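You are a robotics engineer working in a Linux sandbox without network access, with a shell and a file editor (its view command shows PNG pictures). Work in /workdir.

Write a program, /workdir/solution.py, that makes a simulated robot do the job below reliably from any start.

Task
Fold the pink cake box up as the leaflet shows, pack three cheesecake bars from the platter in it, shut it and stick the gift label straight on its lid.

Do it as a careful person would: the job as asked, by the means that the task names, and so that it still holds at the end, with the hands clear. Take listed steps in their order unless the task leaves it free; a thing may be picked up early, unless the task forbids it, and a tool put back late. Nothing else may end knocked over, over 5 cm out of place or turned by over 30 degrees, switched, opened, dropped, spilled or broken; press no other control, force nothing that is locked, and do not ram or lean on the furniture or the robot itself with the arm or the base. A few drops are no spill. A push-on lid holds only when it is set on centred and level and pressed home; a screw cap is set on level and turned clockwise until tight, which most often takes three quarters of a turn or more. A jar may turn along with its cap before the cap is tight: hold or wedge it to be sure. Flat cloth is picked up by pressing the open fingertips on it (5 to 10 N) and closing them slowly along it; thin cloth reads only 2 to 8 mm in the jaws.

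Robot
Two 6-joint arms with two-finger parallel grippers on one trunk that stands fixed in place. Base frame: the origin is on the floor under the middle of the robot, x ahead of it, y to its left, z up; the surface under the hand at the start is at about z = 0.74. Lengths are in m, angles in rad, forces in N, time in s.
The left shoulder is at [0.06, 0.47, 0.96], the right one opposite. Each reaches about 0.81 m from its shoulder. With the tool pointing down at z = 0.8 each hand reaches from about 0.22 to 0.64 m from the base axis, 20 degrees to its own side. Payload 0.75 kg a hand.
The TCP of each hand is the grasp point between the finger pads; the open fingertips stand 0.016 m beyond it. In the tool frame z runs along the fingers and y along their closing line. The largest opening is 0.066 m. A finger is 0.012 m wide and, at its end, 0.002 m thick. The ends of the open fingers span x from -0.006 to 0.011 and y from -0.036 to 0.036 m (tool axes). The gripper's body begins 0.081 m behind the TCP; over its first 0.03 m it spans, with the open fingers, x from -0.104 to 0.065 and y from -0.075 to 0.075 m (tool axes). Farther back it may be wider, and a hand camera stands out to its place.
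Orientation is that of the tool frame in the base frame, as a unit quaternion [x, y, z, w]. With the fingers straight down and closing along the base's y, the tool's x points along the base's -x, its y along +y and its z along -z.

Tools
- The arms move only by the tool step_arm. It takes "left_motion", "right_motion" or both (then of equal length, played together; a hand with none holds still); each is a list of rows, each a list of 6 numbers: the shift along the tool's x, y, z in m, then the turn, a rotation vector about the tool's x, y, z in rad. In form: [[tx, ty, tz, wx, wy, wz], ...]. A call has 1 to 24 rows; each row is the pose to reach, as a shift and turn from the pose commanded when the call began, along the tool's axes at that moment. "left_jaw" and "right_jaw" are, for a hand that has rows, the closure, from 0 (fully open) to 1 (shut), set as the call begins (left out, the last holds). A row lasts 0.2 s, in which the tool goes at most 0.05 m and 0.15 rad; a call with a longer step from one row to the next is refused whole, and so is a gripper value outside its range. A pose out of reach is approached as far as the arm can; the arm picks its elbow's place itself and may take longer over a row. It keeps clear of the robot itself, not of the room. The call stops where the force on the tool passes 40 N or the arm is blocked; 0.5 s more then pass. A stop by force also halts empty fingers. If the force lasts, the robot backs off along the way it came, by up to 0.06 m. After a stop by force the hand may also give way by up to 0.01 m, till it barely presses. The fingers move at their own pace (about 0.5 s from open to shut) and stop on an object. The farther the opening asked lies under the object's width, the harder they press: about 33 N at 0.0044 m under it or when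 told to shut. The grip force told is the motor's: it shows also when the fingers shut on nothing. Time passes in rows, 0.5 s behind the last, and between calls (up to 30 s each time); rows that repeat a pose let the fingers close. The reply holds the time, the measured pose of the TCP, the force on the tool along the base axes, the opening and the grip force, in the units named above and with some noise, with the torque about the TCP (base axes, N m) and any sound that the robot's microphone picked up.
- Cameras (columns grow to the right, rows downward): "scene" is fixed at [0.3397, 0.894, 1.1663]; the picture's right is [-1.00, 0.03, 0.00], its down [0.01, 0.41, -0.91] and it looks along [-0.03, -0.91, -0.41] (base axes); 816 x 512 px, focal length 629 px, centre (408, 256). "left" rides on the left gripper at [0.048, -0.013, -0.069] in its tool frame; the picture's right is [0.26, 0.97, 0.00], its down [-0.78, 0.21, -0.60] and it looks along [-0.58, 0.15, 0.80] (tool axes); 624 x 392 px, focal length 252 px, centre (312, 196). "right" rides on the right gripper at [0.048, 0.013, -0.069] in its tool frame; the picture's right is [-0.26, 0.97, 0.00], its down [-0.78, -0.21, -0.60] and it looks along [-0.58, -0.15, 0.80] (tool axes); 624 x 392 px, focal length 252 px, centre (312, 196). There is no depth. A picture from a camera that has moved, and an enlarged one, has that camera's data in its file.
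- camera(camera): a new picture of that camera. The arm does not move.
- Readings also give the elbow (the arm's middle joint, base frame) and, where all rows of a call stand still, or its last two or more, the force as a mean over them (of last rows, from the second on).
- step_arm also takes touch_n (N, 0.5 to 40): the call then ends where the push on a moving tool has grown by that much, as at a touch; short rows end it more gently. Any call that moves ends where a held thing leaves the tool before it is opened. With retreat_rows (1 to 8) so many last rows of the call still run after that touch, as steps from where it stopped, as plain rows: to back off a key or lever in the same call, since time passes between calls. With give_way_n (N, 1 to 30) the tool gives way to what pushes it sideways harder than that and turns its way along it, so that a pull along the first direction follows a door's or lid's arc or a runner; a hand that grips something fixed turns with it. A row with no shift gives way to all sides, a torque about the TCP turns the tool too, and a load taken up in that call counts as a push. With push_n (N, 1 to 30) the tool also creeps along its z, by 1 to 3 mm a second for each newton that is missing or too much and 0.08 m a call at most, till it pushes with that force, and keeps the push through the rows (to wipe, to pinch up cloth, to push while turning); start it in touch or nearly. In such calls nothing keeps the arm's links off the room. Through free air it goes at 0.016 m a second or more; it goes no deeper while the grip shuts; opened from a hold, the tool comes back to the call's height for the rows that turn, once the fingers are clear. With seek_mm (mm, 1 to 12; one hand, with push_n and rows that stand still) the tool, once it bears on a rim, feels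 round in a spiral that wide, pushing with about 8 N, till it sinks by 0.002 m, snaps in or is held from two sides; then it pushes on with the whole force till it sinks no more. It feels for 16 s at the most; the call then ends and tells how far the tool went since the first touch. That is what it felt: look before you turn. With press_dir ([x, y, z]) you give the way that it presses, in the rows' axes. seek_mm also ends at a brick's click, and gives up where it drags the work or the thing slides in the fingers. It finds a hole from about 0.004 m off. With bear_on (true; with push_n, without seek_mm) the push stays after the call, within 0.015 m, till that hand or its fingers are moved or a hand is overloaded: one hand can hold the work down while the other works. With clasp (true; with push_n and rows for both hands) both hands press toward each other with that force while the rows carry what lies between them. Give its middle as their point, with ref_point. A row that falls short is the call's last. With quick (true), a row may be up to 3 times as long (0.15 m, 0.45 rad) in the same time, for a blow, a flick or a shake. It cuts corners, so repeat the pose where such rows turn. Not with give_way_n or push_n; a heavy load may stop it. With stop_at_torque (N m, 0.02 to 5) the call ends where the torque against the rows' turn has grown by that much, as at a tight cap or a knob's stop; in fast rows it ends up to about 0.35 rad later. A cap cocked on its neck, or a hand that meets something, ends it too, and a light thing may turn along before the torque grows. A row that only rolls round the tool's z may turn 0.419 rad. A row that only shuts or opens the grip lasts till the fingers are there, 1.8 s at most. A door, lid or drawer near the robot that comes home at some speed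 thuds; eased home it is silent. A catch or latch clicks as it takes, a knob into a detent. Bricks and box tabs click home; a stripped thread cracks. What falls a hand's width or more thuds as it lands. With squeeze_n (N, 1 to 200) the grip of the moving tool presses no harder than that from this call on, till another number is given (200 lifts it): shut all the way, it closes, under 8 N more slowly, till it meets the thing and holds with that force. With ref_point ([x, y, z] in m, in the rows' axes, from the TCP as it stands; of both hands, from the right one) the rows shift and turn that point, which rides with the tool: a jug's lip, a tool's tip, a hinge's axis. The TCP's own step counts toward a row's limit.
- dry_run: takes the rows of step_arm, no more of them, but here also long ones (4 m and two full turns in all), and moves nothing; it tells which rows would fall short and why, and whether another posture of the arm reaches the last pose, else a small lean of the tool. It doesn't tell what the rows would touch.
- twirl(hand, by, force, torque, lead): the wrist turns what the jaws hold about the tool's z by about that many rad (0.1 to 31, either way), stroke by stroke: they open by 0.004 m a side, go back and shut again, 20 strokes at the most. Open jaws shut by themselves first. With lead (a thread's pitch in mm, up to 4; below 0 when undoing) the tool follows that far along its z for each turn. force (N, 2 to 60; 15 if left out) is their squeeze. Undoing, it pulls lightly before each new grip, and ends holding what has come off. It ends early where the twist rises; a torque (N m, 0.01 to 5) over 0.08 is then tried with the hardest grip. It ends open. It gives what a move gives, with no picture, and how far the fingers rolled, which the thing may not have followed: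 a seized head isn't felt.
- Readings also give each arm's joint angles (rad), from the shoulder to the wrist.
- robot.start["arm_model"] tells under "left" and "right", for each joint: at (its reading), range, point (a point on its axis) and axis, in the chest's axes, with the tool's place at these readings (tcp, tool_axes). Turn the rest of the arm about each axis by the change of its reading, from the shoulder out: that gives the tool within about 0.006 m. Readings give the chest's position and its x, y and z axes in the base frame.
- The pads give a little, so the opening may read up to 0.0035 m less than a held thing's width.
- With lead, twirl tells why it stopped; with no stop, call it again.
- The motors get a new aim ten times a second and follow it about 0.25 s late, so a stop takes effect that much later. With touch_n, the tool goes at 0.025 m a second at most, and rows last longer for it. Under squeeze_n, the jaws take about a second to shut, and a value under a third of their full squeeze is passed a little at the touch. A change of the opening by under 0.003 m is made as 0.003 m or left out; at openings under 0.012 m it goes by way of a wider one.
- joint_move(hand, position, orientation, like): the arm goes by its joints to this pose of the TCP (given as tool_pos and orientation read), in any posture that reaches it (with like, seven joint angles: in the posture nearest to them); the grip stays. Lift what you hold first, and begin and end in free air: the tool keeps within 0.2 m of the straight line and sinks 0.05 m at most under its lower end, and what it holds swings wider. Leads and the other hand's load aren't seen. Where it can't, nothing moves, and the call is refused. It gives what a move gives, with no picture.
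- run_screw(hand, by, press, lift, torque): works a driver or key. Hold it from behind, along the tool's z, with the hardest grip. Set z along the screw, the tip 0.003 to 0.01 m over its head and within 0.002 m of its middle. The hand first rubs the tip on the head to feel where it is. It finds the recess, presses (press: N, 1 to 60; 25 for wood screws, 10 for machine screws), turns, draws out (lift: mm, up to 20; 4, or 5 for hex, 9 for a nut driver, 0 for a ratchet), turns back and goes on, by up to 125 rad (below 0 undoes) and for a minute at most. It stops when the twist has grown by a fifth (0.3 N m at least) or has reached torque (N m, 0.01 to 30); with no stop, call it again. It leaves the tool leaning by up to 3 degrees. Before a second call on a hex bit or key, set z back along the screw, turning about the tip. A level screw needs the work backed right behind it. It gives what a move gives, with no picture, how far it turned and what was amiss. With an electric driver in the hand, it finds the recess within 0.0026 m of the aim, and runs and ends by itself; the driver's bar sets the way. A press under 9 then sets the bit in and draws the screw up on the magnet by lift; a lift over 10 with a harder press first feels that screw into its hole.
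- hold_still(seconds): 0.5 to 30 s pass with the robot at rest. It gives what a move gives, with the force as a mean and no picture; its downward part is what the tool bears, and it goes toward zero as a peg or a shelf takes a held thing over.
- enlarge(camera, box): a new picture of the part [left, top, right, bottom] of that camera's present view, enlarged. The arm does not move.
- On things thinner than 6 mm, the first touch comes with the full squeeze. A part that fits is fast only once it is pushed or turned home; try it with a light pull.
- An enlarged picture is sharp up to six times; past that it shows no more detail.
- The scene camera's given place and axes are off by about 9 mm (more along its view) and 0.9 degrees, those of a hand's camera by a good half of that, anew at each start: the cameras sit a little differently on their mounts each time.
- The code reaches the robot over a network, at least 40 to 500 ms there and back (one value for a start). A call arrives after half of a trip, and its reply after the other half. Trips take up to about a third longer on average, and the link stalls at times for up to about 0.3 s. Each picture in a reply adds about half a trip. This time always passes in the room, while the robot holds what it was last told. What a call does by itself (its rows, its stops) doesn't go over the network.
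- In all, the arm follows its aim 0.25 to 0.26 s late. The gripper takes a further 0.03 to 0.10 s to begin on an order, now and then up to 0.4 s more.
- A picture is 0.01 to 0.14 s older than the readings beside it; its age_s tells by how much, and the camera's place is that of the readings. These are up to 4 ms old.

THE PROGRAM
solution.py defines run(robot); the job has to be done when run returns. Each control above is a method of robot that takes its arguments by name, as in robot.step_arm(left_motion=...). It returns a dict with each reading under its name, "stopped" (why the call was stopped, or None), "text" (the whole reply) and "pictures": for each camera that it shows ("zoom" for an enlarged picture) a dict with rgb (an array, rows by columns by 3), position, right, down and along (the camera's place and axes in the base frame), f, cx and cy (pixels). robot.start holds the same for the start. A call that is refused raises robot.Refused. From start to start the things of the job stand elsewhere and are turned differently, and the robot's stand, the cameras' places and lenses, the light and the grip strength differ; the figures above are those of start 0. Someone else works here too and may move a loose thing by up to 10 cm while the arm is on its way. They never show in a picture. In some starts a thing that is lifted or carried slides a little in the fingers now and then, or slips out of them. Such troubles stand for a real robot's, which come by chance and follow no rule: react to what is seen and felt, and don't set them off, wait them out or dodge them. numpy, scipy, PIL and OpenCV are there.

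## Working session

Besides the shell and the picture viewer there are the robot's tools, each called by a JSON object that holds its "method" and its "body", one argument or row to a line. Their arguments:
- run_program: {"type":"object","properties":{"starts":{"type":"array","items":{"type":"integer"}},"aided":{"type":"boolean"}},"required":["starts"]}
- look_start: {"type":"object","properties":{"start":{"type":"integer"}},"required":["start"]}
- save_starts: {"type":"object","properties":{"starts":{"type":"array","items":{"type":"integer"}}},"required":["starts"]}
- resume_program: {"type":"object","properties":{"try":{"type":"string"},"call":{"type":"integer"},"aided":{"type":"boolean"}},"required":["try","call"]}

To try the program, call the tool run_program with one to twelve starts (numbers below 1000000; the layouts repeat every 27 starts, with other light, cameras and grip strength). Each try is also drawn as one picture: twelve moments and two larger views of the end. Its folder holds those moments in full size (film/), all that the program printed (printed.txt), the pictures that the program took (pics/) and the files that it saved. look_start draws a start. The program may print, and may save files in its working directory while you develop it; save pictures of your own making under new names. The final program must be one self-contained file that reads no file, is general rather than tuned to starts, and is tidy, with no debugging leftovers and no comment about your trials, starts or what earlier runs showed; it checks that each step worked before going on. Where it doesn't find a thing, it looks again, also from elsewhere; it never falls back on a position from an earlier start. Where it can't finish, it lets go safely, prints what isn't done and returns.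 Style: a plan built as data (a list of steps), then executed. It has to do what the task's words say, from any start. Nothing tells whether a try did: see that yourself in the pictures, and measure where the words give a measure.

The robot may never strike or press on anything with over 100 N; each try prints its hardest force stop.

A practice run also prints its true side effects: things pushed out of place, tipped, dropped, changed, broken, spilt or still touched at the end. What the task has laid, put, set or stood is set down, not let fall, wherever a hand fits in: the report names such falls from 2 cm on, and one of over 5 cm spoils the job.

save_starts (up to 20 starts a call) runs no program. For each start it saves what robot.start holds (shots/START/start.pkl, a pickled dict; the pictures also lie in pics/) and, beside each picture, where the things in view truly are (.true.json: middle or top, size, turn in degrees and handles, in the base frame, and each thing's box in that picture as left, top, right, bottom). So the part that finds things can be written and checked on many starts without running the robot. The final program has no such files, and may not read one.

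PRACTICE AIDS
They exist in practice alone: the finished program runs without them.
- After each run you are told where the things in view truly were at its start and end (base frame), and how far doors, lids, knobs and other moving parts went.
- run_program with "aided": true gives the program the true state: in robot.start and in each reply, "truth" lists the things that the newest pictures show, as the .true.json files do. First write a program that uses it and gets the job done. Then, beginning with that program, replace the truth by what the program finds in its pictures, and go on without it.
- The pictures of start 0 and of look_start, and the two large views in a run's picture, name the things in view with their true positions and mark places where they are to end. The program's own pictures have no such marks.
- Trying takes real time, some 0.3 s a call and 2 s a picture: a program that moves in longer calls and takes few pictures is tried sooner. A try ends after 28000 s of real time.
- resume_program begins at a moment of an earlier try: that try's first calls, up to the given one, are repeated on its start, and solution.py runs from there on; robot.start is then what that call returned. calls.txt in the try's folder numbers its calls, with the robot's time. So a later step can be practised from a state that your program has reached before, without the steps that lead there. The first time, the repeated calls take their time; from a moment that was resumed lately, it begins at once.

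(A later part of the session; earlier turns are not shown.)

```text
truly, at the start (base frame, m): pink cake box middle [0.392, 0.091, 0.741], turned 64.0 degrees; cheesecake bar middle [0.376, 0.536, 0.758], turned 158.0 degrees; pink cake box inside top [0.389, 0.092, 0.743], turned 64.0 degrees; cheesecake bar middle [0.343, 0.466, 0.758], turned 153.0 degrees; cheesecake bar middle [0.31, 0.395, 0.758], turned 157.0 degrees; gift label middle [0.481, -0.27, 0.815], turned -87.0 degrees; pink cake box left back ear middle [0.264, 0.025, 0.741], turned to 0.0 degrees (shut 90.0, open 0.0); pink cake box left outer wall middle [0.338, -0.022, 0.741], turned to -0.0 degrees (shut 90.0, open 0.0); pink cake box back wall middle [0.313, 0.129, 0.741], turned to -0.0 degrees (shut 90.0, open 0.0); pink cake box left wall top middle [0.323, -0.053, 0.741], turned to 0.0 degrees (shut 90.0, open 0.0); pink cake box left lid wing middle [0.189, 0.072, 0.741], turned to 0.0 degrees (shut 90.0, open 0.0); pink cake box left inner wall middle [0.308, -0.084, 0.741], turned to 0.0 degrees (shut 90.0, open 0.0); pink cake box lid middle [0.235, 0.166, 0.741], turned to -0.0 degrees (shut 90.0, open 0.0); pink cake box left front ear middle [0.421, -0.051, 0.741], turned to -0.0 degrees (shut 90.0, open 0.0); pink cake box front wall middle [0.471, 0.053, 0.741], turned to 0.0 degrees (shut 90.0, open 0.0); pink cake box tuck flap middle [0.161, 0.202, 0.741], turned to -0.0 degrees (shut 90.0, open 0.0)
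truly, at the end (base frame, m): pink cake box middle [0.308, -0.114, 0.787], turned -84.0 degrees; cheesecake bar middle [0.376, 0.536, 0.758], turned 158.0 degrees; cheesecake bar middle [0.343, 0.466, 0.758], turned 153.0 degrees; cheesecake bar middle [0.31, 0.395, 0.758], turned 157.0 degrees; gift label middle [0.481, -0.27, 0.815], turned -87.0 degrees; pink cake box right front ear middle [0.323, -0.204, 0.831], turned to 87.0 degrees (shut 90.0, open 0.0); pink cake box front wall middle [0.3, -0.114, 0.852], turned to 89.5 degrees (shut 90.0, open 0.0); pink cake box right inner wall middle [0.349, -0.289, 0.806], turned to 30.8 degrees (shut 90.0, open 0.0); pink cake box right outer wall middle [0.32, -0.239, 0.788], turned to -0.0 degrees (shut 90.0, open 0.0); pink cake box right wall top middle [0.325, -0.273, 0.789], turned to 28.4 degrees (shut 90.0, open 0.0); pink cake box right lid wing middle [0.447, -0.206, 0.81], turned to 1.4 degrees (shut 90.0, open 0.0); pink cake box right back ear middle [0.369, -0.22, 0.77], turned to 30.6 degrees (shut 90.0, open 0.0); pink cake box left wall top middle [0.351, -0.019, 0.823], turned to 87.6 degrees (shut 90.0, open 0.0); pink cake box lid middle [0.437, -0.102, 0.809], turned to -0.0 degrees (shut 90.0, open 0.0); pink cake box left inner wall middle [0.326, -0.025, 0.806], turned to 91.7 degrees (shut 90.0, open 0.0); pink cake box left outer wall middle [0.325, -0.018, 0.805], turned to 89.6 degrees (shut 90.0, open 0.0)
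truly, parts that move: pink cake box left back ear turns from 90 (shut) to 0 (open) degrees: 0 at the start, -50.4 to 141.9 on the way, 89.5 at the end; pink cake box left outer wall turns from 90 (shut) to 0 (open) degrees: -0 at the start, -0.1 to 90 on the way, 89.6 at the end; pink cake box back wall turns from 90 (shut) to 0 (open) degrees: -0 at the start, -0.4 to 154.7 on the way, 89.2 at the end; pink cake box left wall top turns from 90 (shut) to 0 (open) degrees: 0 at the start, -4.2 to 87.8 on the way, 87.6 at the end; pink cake box left lid wing turns from 90 (shut) to 0 (open) degrees: 0 at the start, 0 to 0.2 on the way, 0.1 at the end; pink cake box left inner wall turns from 90 (shut) to 0 (open) degrees: 0 at the start, 0 to 109.6 on the way, 91.7 at the end; pink cake box lid turns from 90 (shut) to 0 (open) degrees: -0 at the start, -14.3 to 0.6 on the way, -0 at the end; pink cake box left front ear turns from 90 (shut) to 0 (open) degrees: -0 at the start, -38.2 to 146.9 on the way, 89.5 at the end
crease the right wall: a move fell short: stopped in row 9 (left hand): the force on the tool passed its limit at 42 N (the readings are from after the stop); the commanded pose is now the measured one
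crease the right wall: a move fell short: stopped in row 18 (left hand): the force on the tool passed its limit at 42 N (the readings are from after the stop); the commanded pose is now the measured one
crease the right wall: a move fell short: stopped in row 11 (left hand): the force on the tool passed its limit at 42 N (the readings are from after the stop); the commanded pose is now the measured one
drawing back: a move fell short: stopped in row 3 (left hand): the force on the tool passed its limit at 47 N (the readings are from after the stop); the commanded pose is now the measured one
FAILED 13 crease the right wall the box does not look as it should
END step 13 t=1530 real 1999 | F=90 B=89 LFE=90 LBE=90 LO=90 LT=88 LI=92 RFE=87 RBE=31 RT=28 RI=31 | 0.308 -0.114 -84 tilt 54

start 113: the program ran to its end; ended at 1975 s after 1263 calls; force stops 0; side effects: none; picture: runs/100_start113/film.png
truly, at the start (base frame, m): pink cake box middle [0.286, 0.003, 0.741], turned -90.0 degrees; cheesecake bar middle [0.465, 0.371, 0.758], turned 20.0 degrees; pink cake box inside top [0.29, 0.003, 0.743], turned -90.0 degrees; cheesecake bar middle [0.493, 0.299, 0.758], turned 25.0 degrees; cheesecake bar middle [0.436, 0.444, 0.758], turned 24.0 degrees; gift label middle [0.562, -0.331, 0.815], turned -124.0 degrees; platter middle [0.465, 0.371, 0.743], turned 22.0 degrees; pink cake box back wall middle [0.374, 0.004, 0.741], turned to -0.0 degrees (shut 90.0, open 0.0); pink cake box right back ear middle [0.373, -0.111, 0.741], turned to 0.0 degrees (shut 90.0, open 0.0); pink cake box lid middle [0.461, 0.004, 0.741], turned to -0.0 degrees (shut 90.0, open 0.0); pink cake box right outer wall middle [0.287, -0.122, 0.741], turned to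 -0.0 degrees (shut 90.0, open 0.0); pink cake box right lid wing middle [0.462, -0.101, 0.741], turned to 0.0 degrees (shut 90.0, open 0.0); pink cake box right wall top middle [0.287, -0.157, 0.741], turned to 0.0 degrees (shut 90.0, open 0.0); pink cake box left back ear middle [0.372, 0.118, 0.741], turned to 0.0 degrees (shut 90.0, open 0.0); pink cake box front wall middle [0.199, 0.003, 0.741], turned to -0.0 degrees (shut 90.0, open 0.0); pink cake box left outer wall middle [0.286, 0.128, 0.741], turned to -0.0 degrees (shut 90.0, open 0.0)
truly, at the end (base frame, m): gift label middle [0.407, 0.005, 0.804], turned -91.0 degrees; pink cake box left wall top middle [0.411, 0.115, 0.805], turned to 86.0 degrees (shut 90.0, open 0.0); pink cake box left outer wall middle [0.411, 0.118, 0.773], turned to 89.6 degrees (shut 90.0, open 0.0); pink cake box left lid wing middle [0.411, 0.107, 0.779], turned to 89.2 degrees (shut 90.0, open 0.0); pink cake box right wall top middle [0.402, -0.066, 0.805], turned to 86.3 degrees (shut 90.0, open 0.0); pink cake box left inner wall middle [0.411, 0.111, 0.774], turned to 93.4 degrees (shut 90.0, open 0.0); pink cake box right outer wall middle [0.402, -0.069, 0.773], turned to 89.6 degrees (shut 90.0, open 0.0); pink cake box right inner wall middle [0.403, -0.062, 0.774], turned to 93.0 degrees (shut 90.0, open 0.0); pink cake box right lid wing middle [0.404, -0.056, 0.779], turned to 94.1 degrees (shut 90.0, open 0.0); pink cake box lid middle [0.407, 0.025, 0.803], turned to 90.9 degrees (shut 90.0, open 0.0); pink cake box front wall middle [0.35, 0.027, 0.773], turned to 89.3 degrees (shut 90.0, open 0.0); platter middle [0.465, 0.371, 0.743], turned 22.0 degrees; pink cake box back wall middle [0.462, 0.022,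 0.773], turned to 91.1 degrees (shut 90.0, open 0.0); label feeder middle [0.594, -0.352, 0.777], turned -124.0 degrees
truly, parts that move: pink cake box back wall turns from 90 (shut) to 0 (open) degrees: -0 at the start, -1.1 to 148.9 on the way, 91.1 at the end; pink cake box right back ear turns from 90 (shut) to 0 (open) degrees: 0 at the start, -29.6 to 139.9 on the way, 89.5 at the end; pink cake box lid turns from 90 (shut) to 0 (open) degrees: -0 at the start, -7.2 to 91.5 on the way, 90.9 at the end; pink cake box right outer wall turns from 90 (shut) to 0 (open) degrees: -0 at the start, -0.1 to 90.4 on the way, 89.6 at the end; pink cake box right lid wing turns from 90 (shut) to 0 (open) degrees: 0 at the start, 0 to 172 on the way, 94.1 at the end; pink cake box right wall top turns from 90 (shut) to 0 (open) degrees: 0 at the start, -3.9 to 87.6 on the way, 86.3 at the end; pink cake box left back ear turns from 90 (shut) to 0 (open) degrees: 0 at the start, -29.8 to 140.5 on the way, 89.5 at the end; pink cake box front wall turns from 90 (shut) to 0 (open) degrees: -0 at the start, -0 to 151.3 on the way, 89.3 at the end
END step 25 t=1975 real 2808 | F=89 B=91 lid=91 T=89 LFE=90 LBE=90 LW=89 LO=90 LT=86 LI=93 RFE=90 RBE=90 RW=94 RO=90 RT=86 RI=93 | 0.336 0.006 -90 tilt 0

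start 114: the program ran to its end; ended at 2095 s after 1247 calls; force stops 0; side effects: none; picture: runs/100_start114/film.png
truly, at the start (base frame, m): pink cake box middle [0.353, 0.017, 0.741], turned -44.0 degrees; cheesecake bar middle [0.64, 0.398, 0.758], turned -65.0 degrees; pink cake box inside top [0.356, 0.02, 0.743], turned -44.0 degrees; cheesecake bar middle [0.568, 0.367, 0.758], turned -69.0 degrees; cheesecake bar middle [0.496, 0.337, 0.758], turned -64.0 degrees; gift label middle [0.418, -0.374, 0.815], turned -85.0 degrees; pink cake box front wall middle [0.292, -0.046, 0.741], turned to 0.0 degrees (shut 90.0, open 0.0); pink cake box right front ear middle [0.376, -0.125, 0.741], turned to -0.0 degrees (shut 90.0, open 0.0); pink cake box right outer wall middle [0.443, -0.07, 0.741], turned to -0.0 degrees (shut 90.0, open 0.0); pink cake box right wall top middle [0.468, -0.094, 0.741], turned to 0.0 degrees (shut 90.0, open 0.0); pink cake box back wall middle [0.414, 0.08, 0.741], turned to -0.0 degrees (shut 90.0, open 0.0); pink cake box right back ear middle [0.496, -0.001, 0.741], turned to 0.0 degrees (shut 90.0, open 0.0); pink cake box left front ear middle [0.21, 0.034, 0.741], turned to -0.0 degrees (shut 90.0, open 0.0); pink cake box right inner wall middle [0.493, -0.118, 0.741], turned to 0.0 degrees (shut 90.0, open 0.0); pink cake box left lid wing middle [0.399, 0.216, 0.741], turned to 0.0 degrees (shut 90.0, open 0.0); pink cake box left outer wall middle [0.263, 0.104, 0.741], turned to -0.0 degrees (shut 90.0, open 0.0)
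truly, at the end (base frame, m): gift label middle [0.408, 0.002, 0.804], turned -93.0 degrees; pink cake box left wall top middle [0.413, 0.113, 0.805], turned to 88.9 degrees (shut 90.0, open 0.0); pink cake box left outer wall middle [0.413, 0.116, 0.773], turned to 89.6 degrees (shut 90.0, open 0.0); pink cake box left lid wing middle [0.413, 0.105, 0.779], turned to 89.1 degrees (shut 90.0, open 0.0); pink cake box right wall top middle [0.402, -0.067, 0.805], turned to 84.1 degrees (shut 90.0, open 0.0); pink cake box left inner wall middle [0.413, 0.109, 0.774], turned to 90.5 degrees (shut 90.0, open 0.0); label feeder middle [0.455, -0.371, 0.777], turned -85.0 degrees; pink cake box right outer wall middle [0.402, -0.07, 0.773], turned to 89.6 degrees (shut 90.0, open 0.0); pink cake box right inner wall middle [0.402, -0.063, 0.774], turned to 95.2 degrees (shut 90.0, open 0.0); pink cake box lid middle [0.408, 0.023, 0.802], turned to 91.1 degrees (shut 90.0, open 0.0); pink cake box front wall middle [0.351, 0.026, 0.773], turned to 89.3 degrees (shut 90.0, open 0.0); platter middle [0.568, 0.367, 0.743], turned -67.0 degrees
truly, parts that move: pink cake box front wall turns from 90 (shut) to 0 (open) degrees: 0 at the start, 0 to 150.4 on the way, 89.3 at the end; pink cake box right front ear turns from 90 (shut) to 0 (open) degrees: -0 at the start, -35.9 to 148.5 on the way, 89.5 at the end; pink cake box right outer wall turns from 90 (shut) to 0 (open) degrees: -0 at the start, -0.2 to 90.4 on the way, 89.6 at the end; pink cake box right wall top turns from 90 (shut) to 0 (open) degrees: 0 at the start, -2.8 to 86.4 on the way, 84.1 at the end; pink cake box back wall turns from 90 (shut) to 0 (open) degrees: -0 at the start, -0.5 to 150.1 on the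 way, 91.1 at the end; pink cake box right back ear turns from 90 (shut) to 0 (open) degrees: 0 at the start, -34.3 to 139.3 on the way, 89.5 at the end; pink cake box left front ear turns from 90 (shut) to 0 (open) degrees: -0 at the start, -35.9 to 146.8 on the way, 89.5 at the end; pink cake box right inner wall turns from 90 (shut) to 0 (open) degrees: 0 at the start, 0 to 109.9 on the way, 95.2 at the end
END step 25 t=2095 real 2845 | F=89 B=91 lid=91 T=88 LFE=90 LBE=90 LW=89 LO=90 LT=89 LI=90 RFE=90 RBE=90 RW=94 RO=90 RT=84 RI=95 | 0.346 -0.003 -91 tilt 0

start 116: the program ran to its end; ended at 2155 s after 1263 calls; force stops 0; side effects: none; picture: runs/100_start116/film.png
truly, at the start (base frame, m): pink cake box middle [0.379, -0.01, 0.741], turned -59.0 degrees; cheesecake bar middle [0.658, 0.396, 0.758], turned 117.0 degrees; pink cake box inside top [0.382, -0.008, 0.743], turned -59.0 degrees; cheesecake bar middle [0.516, 0.331, 0.758], turned 116.0 degrees; cheesecake bar middle [0.587, 0.364, 0.758], turned 112.0 degrees; gift label middle [0.535, -0.344, 0.815], turned -87.0 degrees; pink cake box front wall middle [0.304, -0.056, 0.741], turned to 0.0 degrees (shut 90.0, open 0.0); pink cake box left inner wall middle [0.278, 0.156, 0.741], turned to 0.0 degrees (shut 90.0, open 0.0); pink cake box right front ear middle [0.365, -0.153, 0.741], turned to -0.0 degrees (shut 90.0, open 0.0); pink cake box left back ear middle [0.393, 0.133, 0.741], turned to 0.0 degrees (shut 90.0, open 0.0); pink cake box left wall top middle [0.296, 0.127, 0.741], turned to 0.0 degrees (shut 90.0, open 0.0); pink cake box left front ear middle [0.245, 0.043, 0.741], turned to -0.0 degrees (shut 90.0, open 0.0); pink cake box left outer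 wall middle [0.314, 0.097, 0.741], turned to -0.0 degrees (shut 90.0, open 0.0); pink cake box left lid wing middle [0.474, 0.171, 0.741], turned to 0.0 degrees (shut 90.0, open 0.0); pink cake box right outer wall middle [0.444, -0.117, 0.741], turned to -0.0 degrees (shut 90.0, open 0.0); pink cake box right wall top middle [0.462, -0.147, 0.741], turned to 0.0 degrees (shut 90.0, open 0.0)
truly, at the end (base frame, m): gift label middle [0.41, 0.007, 0.804], turned -89.0 degrees; pink cake box left wall top middle [0.41, 0.112, 0.804], turned to 93.0 degrees (shut 90.0, open 0.0); pink cake box left outer wall middle [0.41, 0.115, 0.773], turned to 89.6 degrees (shut 90.0, open 0.0); pink cake box left lid wing middle [0.411, 0.104, 0.779], turned to 89.1 degrees (shut 90.0, open 0.0); pink cake box left inner wall middle [0.41, 0.108, 0.773], turned to 86.3 degrees (shut 90.0, open 0.0); pink cake box right wall top middle [0.409, -0.069, 0.805], turned to 86.2 degrees (shut 90.0, open 0.0); pink cake box right outer wall middle [0.409, -0.072, 0.773], turned to 89.6 degrees (shut 90.0, open 0.0); pink cake box right inner wall middle [0.409, -0.065, 0.774], turned to 93.2 degrees (shut 90.0, open 0.0); pink cake box right lid wing middle [0.41, -0.059, 0.779], turned to 94.0 degrees (shut 90.0, open 0.0); pink cake box lid middle [0.41, 0.022, 0.803], turned to 90.8 degrees (shut 90.0, open 0.0); pink cake box front wall middle [0.353, 0.022, 0.773], turned to 89.3 degrees (shut 90.0, open 0.0); pink cake box back wall middle [0.465, 0.022, 0.773], turned to 91.1 degrees (shut 90.0, open 0.0); label feeder middle [0.573, -0.342, 0.777], turned -87.0 degrees; platter middle [0.587, 0.364, 0.743], turned 114.0 degrees
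truly, parts that move: pink cake box front wall turns from 90 (shut) to 0 (open) degrees: 0 at the start, 0 to 149.8 on the way, 89.3 at the end; pink cake box left inner wall turns from 90 (shut) to 0 (open) degrees: 0 at the start, 0 to 106.4 on the way, 86.3 at the end; pink cake box right front ear turns from 90 (shut) to 0 (open) degrees: -0 at the start, -33.4 to 144.5 on the way, 89.5 at the end; pink cake box left back ear turns from 90 (shut) to 0 (open) degrees: 0 at the start, -36 to 142.3 on the way, 89.5 at the end; pink cake box left wall top turns from 90 (shut) to 0 (open) degrees: 0 at the start, -3.6 to 94.3 on the way, 93 at the end; pink cake box left front ear turns from 90 (shut) to 0 (open) degrees: -0 at the start, -33.4 to 146.6 on the way, 89.5 at the end; pink cake box left outer wall turns from 90 (shut) to 0 (open) degrees: -0 at the start, -0.2 to 90.4 on the way, 89.6 at the end; pink cake box left lid wing turns from 90 (shut) to 0 (open) degrees: 0 at the start, -0.6 to 172 on the way, 89.1 at the end
END step 25 t=2155 real 2944 | F=89 B=91 lid=91 T=89 LFE=90 LBE=90 LW=89 LO=90 LT=93 LI=86 RFE=90 RBE=90 RW=94 RO=90 RT=86 RI=93 | 0.351 0.003 -90 tilt 0

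start 117: the program ran to its end; ended at 2256 s after 1315 calls; force stops 0; side effects: none; picture: runs/100_start117/film.png
truly, at the start (base frame, m): pink cake box middle [0.336, 0.188, 0.741], turned -120.0 degrees; cheesecake bar middle [0.443, 0.608, 0.758], turned 154.0 degrees; pink cake box inside top [0.339, 0.186, 0.743], turned -120.0 degrees; cheesecake bar middle [0.368, 0.472, 0.758], turned 153.0 degrees; cheesecake bar middle [0.405, 0.54, 0.758], turned 149.0 degrees; gift label middle [0.431, -0.289, 0.815], turned -83.0 degrees; pink cake box right wall top middle [0.255, 0.05, 0.741], turned to 0.0 degrees (shut 90.0, open 0.0); pink cake box right outer wall middle [0.273, 0.08, 0.741], turned to -0.0 degrees (shut 90.0, open 0.0); pink cake box right inner wall middle [0.238, 0.02, 0.741], turned to 0.0 degrees (shut 90.0, open 0.0); pink cake box right back ear middle [0.352, 0.045, 0.741], turned to 0.0 degrees (shut 90.0, open 0.0); pink cake box right front ear middle [0.203, 0.132, 0.741], turned to -0.0 degrees (shut 90.0, open 0.0); pink cake box right lid wing middle [0.433, 0.009, 0.741], turned to 0.0 degrees (shut 90.0, open 0.0); pink cake box back wall middle [0.412, 0.143, 0.741], turned to -0.0 degrees (shut 90.0, open 0.0); platter middle [0.405, 0.54, 0.743], turned 151.0 degrees; pink cake box front wall middle [0.26, 0.232, 0.741], turned to 0.0 degrees (shut 90.0, open 0.0); pink cake box left front ear middle [0.319, 0.331, 0.741], turned to -0.0 degrees (shut 90.0, open 0.0)
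truly, at the end (base frame, m): gift label middle [0.414, 0.005, 0.804], turned -90.0 degrees; pink cake box left wall top middle [0.41, 0.113, 0.805], turned to 85.7 degrees (shut 90.0, open 0.0); label feeder middle [0.468, -0.284, 0.777], turned -84.0 degrees; pink cake box left outer wall middle [0.41, 0.116, 0.773], turned to 89.6 degrees (shut 90.0, open 0.0); pink cake box right wall top middle [0.412, -0.068, 0.805], turned to 85.8 degrees (shut 90.0, open 0.0); pink cake box left lid wing middle [0.411, 0.105, 0.779], turned to 89.7 degrees (shut 90.0, open 0.0); pink cake box left inner wall middle [0.41, 0.109, 0.774], turned to 93.6 degrees (shut 90.0, open 0.0); pink cake box right outer wall middle [0.412, -0.071, 0.773], turned to 89.6 degrees (shut 90.0, open 0.0); pink cake box right inner wall middle [0.412, -0.064, 0.774], turned to 93.5 degrees (shut 90.0, open 0.0); pink cake box lid middle [0.411, 0.023, 0.802], turned to 91.1 degrees (shut 90.0, open 0.0); pink cake box front wall middle [0.354, 0.022, 0.773], turned to 89.3 degrees (shut 90.0, open 0.0); platter middle [0.405, 0.54, 0.743], turned 151.0 degrees
truly, parts that move: pink cake box right wall top turns from 90 (shut) to 0 (open) degrees: 0 at the start, -3.9 to 87.2 on the way, 85.8 at the end; pink cake box right outer wall turns from 90 (shut) to 0 (open) degrees: -0 at the start, -0.1 to 90.4 on the way, 89.6 at the end; pink cake box right inner wall turns from 90 (shut) to 0 (open) degrees: 0 at the start, 0 to 110.6 on the way, 93.5 at the end; pink cake box right back ear turns from 90 (shut) to 0 (open) degrees: 0 at the start, -47.8 to 136.2 on the way, 89.5 at the end; pink cake box right front ear turns from 90 (shut) to 0 (open) degrees: -0 at the start, -18.3 to 146.6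 on the way, 89.5 at the end; pink cake box right lid wing turns from 90 (shut) to 0 (open) degrees: 0 at the start, 0 to 172 on the way, 94.3 at the end; pink cake box back wall turns from 90 (shut) to 0 (open) degrees: -0 at the start, -0.5 to 153.9 on the way, 91.1 at the end; pink cake box front wall turns from 90 (shut) to 0 (open) degrees: 0 at the start, 0 to 144.6 on the way, 89.3 at the end
END step 25 t=2256 real 3239 | F=89 B=91 lid=91 T=88 LFE=90 LBE=90 LW=90 LO=90 LT=86 LI=94 RFE=90 RBE=90 RW=94 RO=90 RT=86 RI=94 | 0.347 0.012 -91 tilt 0

start 118: the program ran to its end; ended at 2343 s after 1388 calls; force stops 0; side effects: none; picture: runs/100_start118/film.png
truly, at the start (base frame, m): pink cake box middle [0.451, -0.049, 0.741], turned 138.0 degrees; cheesecake bar middle [0.457, 0.436, 0.758], turned 138.0 degrees; pink cake box inside top [0.448, -0.052, 0.743], turned 138.0 degrees; cheesecake bar middle [0.347, 0.325, 0.758], turned 137.0 degrees; cheesecake bar middle [0.402, 0.381, 0.758], turned 133.0 degrees; gift label middle [0.288, -0.389, 0.815], turned -75.0 degrees; pink cake box right back ear middle [0.307, -0.037, 0.741], turned to 0.0 degrees (shut 90.0, open 0.0); pink cake box right outer wall middle [0.358, 0.034, 0.741], turned to -0.0 degrees (shut 90.0, open 0.0); pink cake box back wall middle [0.392, -0.115, 0.741], turned to -0.0 degrees (shut 90.0, open 0.0); pink cake box right wall top middle [0.332, 0.058, 0.741], turned to 0.0 degrees (shut 90.0, open 0.0); pink cake box right lid wing middle [0.255, -0.109, 0.741], turned to 0.0 degrees (shut 90.0, open 0.0); pink cake box right inner wall middle [0.306, 0.081, 0.741], turned to 0.0 degrees (shut 90.0, open 0.0); platter middle [0.402, 0.381, 0.743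], turned 135.0 degrees; pink cake box lid middle [0.334, -0.179, 0.741], turned to -0.0 degrees (shut 90.0, open 0.0); pink cake box right front ear middle [0.423, 0.092, 0.741], turned to -0.0 degrees (shut 90.0, open 0.0); pink cake box front wall middle [0.509, 0.016, 0.741], turned to 0.0 degrees (shut 90.0, open 0.0)
truly, at the end (base frame, m): pink cake box middle [0.407, 0.023, 0.741], turned -91.0 degrees; gift label middle [0.399, 0.009, 0.804], turned -89.0 degrees; label feeder middle [0.325, -0.379, 0.777], turned -75.0 degrees; pink cake box left wall top middle [0.409, 0.113, 0.805], turned to 86.0 degrees (shut 90.0, open 0.0); pink cake box left outer wall middle [0.409, 0.117, 0.773], turned to 89.6 degrees (shut 90.0, open 0.0); pink cake box left lid wing middle [0.41, 0.105, 0.779], turned to 89.1 degrees (shut 90.0, open 0.0); pink cake box left inner wall middle [0.409, 0.109, 0.774], turned to 93.4 degrees (shut 90.0, open 0.0); pink cake box right wall top middle [0.405, -0.067, 0.805], turned to 85.2 degrees (shut 90.0, open 0.0); platter middle [0.402, 0.381, 0.743], turned 135.0 degrees; pink cake box right outer wall middle [0.405, -0.07, 0.773], turned to 89.6 degrees (shut 90.0, open 0.0); pink cake box right inner wall middle [0.405, -0.063, 0.774], turned to 94.1 degrees (shut 90.0, open 0.0); pink cake box lid middle [0.408, 0.023, 0.802], turned to 91.4 degrees (shut 90.0, open 0.0); pink cake box front wall middle [0.35, 0.024, 0.773], turned to 89.4 degrees (shut 90.0, open 0.0)
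truly, parts that move: pink cake box right back ear turns from 90 (shut) to 0 (open) degrees: 0 at the start, -30.5 to 139.9 on the way, 89.5 at the end; pink cake box right outer wall turns from 90 (shut) to 0 (open) degrees: -0 at the start, -0.2 to 90.4 on the way, 89.6 at the end; pink cake box back wall turns from 90 (shut) to 0 (open) degrees: -0 at the start, -1.9 to 149.1 on the way, 91 at the end; pink cake box right wall top turns from 90 (shut) to 0 (open) degrees: 0 at the start, -3 to 86.9 on the way, 85.2 at the end; pink cake box right lid wing turns from 90 (shut) to 0 (open) degrees: 0 at the start, -0.2 to 172 on the way, 97.9 at the end; pink cake box right inner wall turns from 90 (shut) to 0 (open) degrees: 0 at the start, 0 to 109.9 on the way, 94.1 at the end; pink cake box lid turns from 90 (shut) to 0 (open) degrees: -0 at the start, -9 to 91.5 on the way, 91.4 at the end; pink cake box right front ear turns from 90 (shut) to 0 (open) degrees: -0 at the start, -32.6 to 145.2 on the way, 89.5 at the end
END step 25 t=2342 real 3189 | F=89 B=91 lid=91 T=88 LFE=90 LBE=90 LW=89 LO=90 LT=86 LI=93 RFE=90 RBE=90 RW=98 RO=90 RT=85 RI=94 | 0.407 0.023 -91 tilt 0

start 121: the program ran to its end; ended at 2279 s after 1364 calls; force stops 0; side effects: none; picture: runs/100_start121/film.png
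truly, at the start (base frame, m): pink cake box middle [0.28, 0.074, 0.741], turned -80.0 degrees; cheesecake bar middle [0.352, 0.318, 0.758], turned -47.0 degrees; pink cake box inside top [0.284, 0.075, 0.743], turned -80.0 degrees; cheesecake bar middle [0.412, 0.368, 0.758], turned -52.0 degrees; cheesecake bar middle [0.471, 0.418, 0.758], turned -48.0 degrees; gift label middle [0.455, -0.274, 0.815], turned -124.0 degrees; platter middle [0.412, 0.368, 0.743], turned -50.0 degrees; pink cake box right outer wall middle [0.302, -0.049, 0.741], turned to -0.0 degrees (shut 90.0, open 0.0); pink cake box right wall top middle [0.309, -0.083, 0.741], turned to 0.0 degrees (shut 90.0, open 0.0); pink cake box right front ear middle [0.215, -0.054, 0.741], turned to -0.0 degrees (shut 90.0, open 0.0); pink cake box right back ear middle [0.386, -0.024, 0.741], turned to 0.0 degrees (shut 90.0, open 0.0); pink cake box right inner wall middle [0.315, -0.117, 0.741], turned to 0.0 degrees (shut 90.0, open 0.0); pink cake box front wall middle [0.194, 0.059, 0.741], turned to 0.0 degrees (shut 90.0, open 0.0); pink cake box left inner wall middle [0.246, 0.265, 0.741], turned to 0.0 degrees (shut 90.0, open 0.0); pink cake box back wall middle [0.367, 0.09, 0.741], turned to -0.0 degrees (shut 90.0, open 0.0); pink cake box left lid wing middle [0.434, 0.209, 0.741], turned to 0.0 degrees (shut 90.0, open 0.0)
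truly, at the end (base frame, m): gift label middle [0.414, -0.005, 0.804], turned -91.0 degrees; pink cake box left wall top middle [0.412, 0.108, 0.805], turned to 86.1 degrees (shut 90.0, open 0.0); pink cake box left outer wall middle [0.412, 0.111, 0.773], turned to 89.6 degrees (shut 90.0, open 0.0); pink cake box left lid wing middle [0.413, 0.1, 0.779], turned to 89.2 degrees (shut 90.0, open 0.0); pink cake box left inner wall middle [0.412, 0.104, 0.774], turned to 93.2 degrees (shut 90.0, open 0.0); pink cake box right wall top middle [0.406, -0.073, 0.805], turned to 85.7 degrees (shut 90.0, open 0.0); label feeder middle [0.486, -0.295, 0.777], turned -124.0 degrees; pink cake box right outer wall middle [0.406, -0.076, 0.773], turned to 89.6 degrees (shut 90.0, open 0.0); platter middle [0.425, 0.382, 0.743], turned -46.0 degrees; pink cake box right inner wall middle [0.407, -0.069, 0.774], turned to 93.7 degrees (shut 90.0, open 0.0); pink cake box lid middle [0.409, 0.018, 0.802], turned to 91.4 degrees (shut 90.0, open 0.0); pink cake box front wall middle [0.352, 0.019, 0.773], turned to 89.4 degrees (shut 90.0, open 0.0); pink cake box back wall middle [0.465, 0.016, 0.773], turned to 91.0 degrees (shut 90.0, open 0.0)
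truly, parts that move: pink cake box right outer wall turns from 90 (shut) to 0 (open) degrees: -0 at the start, -0.2 to 90.4 on the way, 89.6 at the end; pink cake box right wall top turns from 90 (shut) to 0 (open) degrees: 0 at the start, -3 to 90.1 on the way, 85.7 at the end; pink cake box right front ear turns from 90 (shut) to 0 (open) degrees: -0 at the start, -29.3 to 145.7 on the way, 89.5 at the end; pink cake box right back ear turns from 90 (shut) to 0 (open) degrees: 0 at the start, -41.7 to 140.4 on the way, 89.5 at the end; pink cake box right inner wall turns from 90 (shut) to 0 (open) degrees: 0 at the start, -0.1 to 106.3 on the way, 93.7 at the end; pink cake box front wall turns from 90 (shut) to 0 (open) degrees: 0 at the start, 0 to 148.8 on the way, 89.4 at the end; pink cake box left inner wall turns from 90 (shut) to 0 (open) degrees: 0 at the start, 0 to 109.5 on the way, 93.2 at the end; pink cake box back wall turns from 90 (shut) to 0 (open) degrees: -0 at the start, -0.6 to 152.1 on the way, 91 at the end
fold the right back ear: the right arm cannot reach [ 0.382 -0.109  0.79 ]
END step 25 t=2279 real 3134 | F=89 B=91 lid=91 T=88 LFE=90 LBE=90 LW=89 LO=90 LT=86 LI=93 RFE=90 RBE=90 RW=97 RO=90 RT=86 RI=94 | 0.349 -0.012 -93 tilt 0
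```

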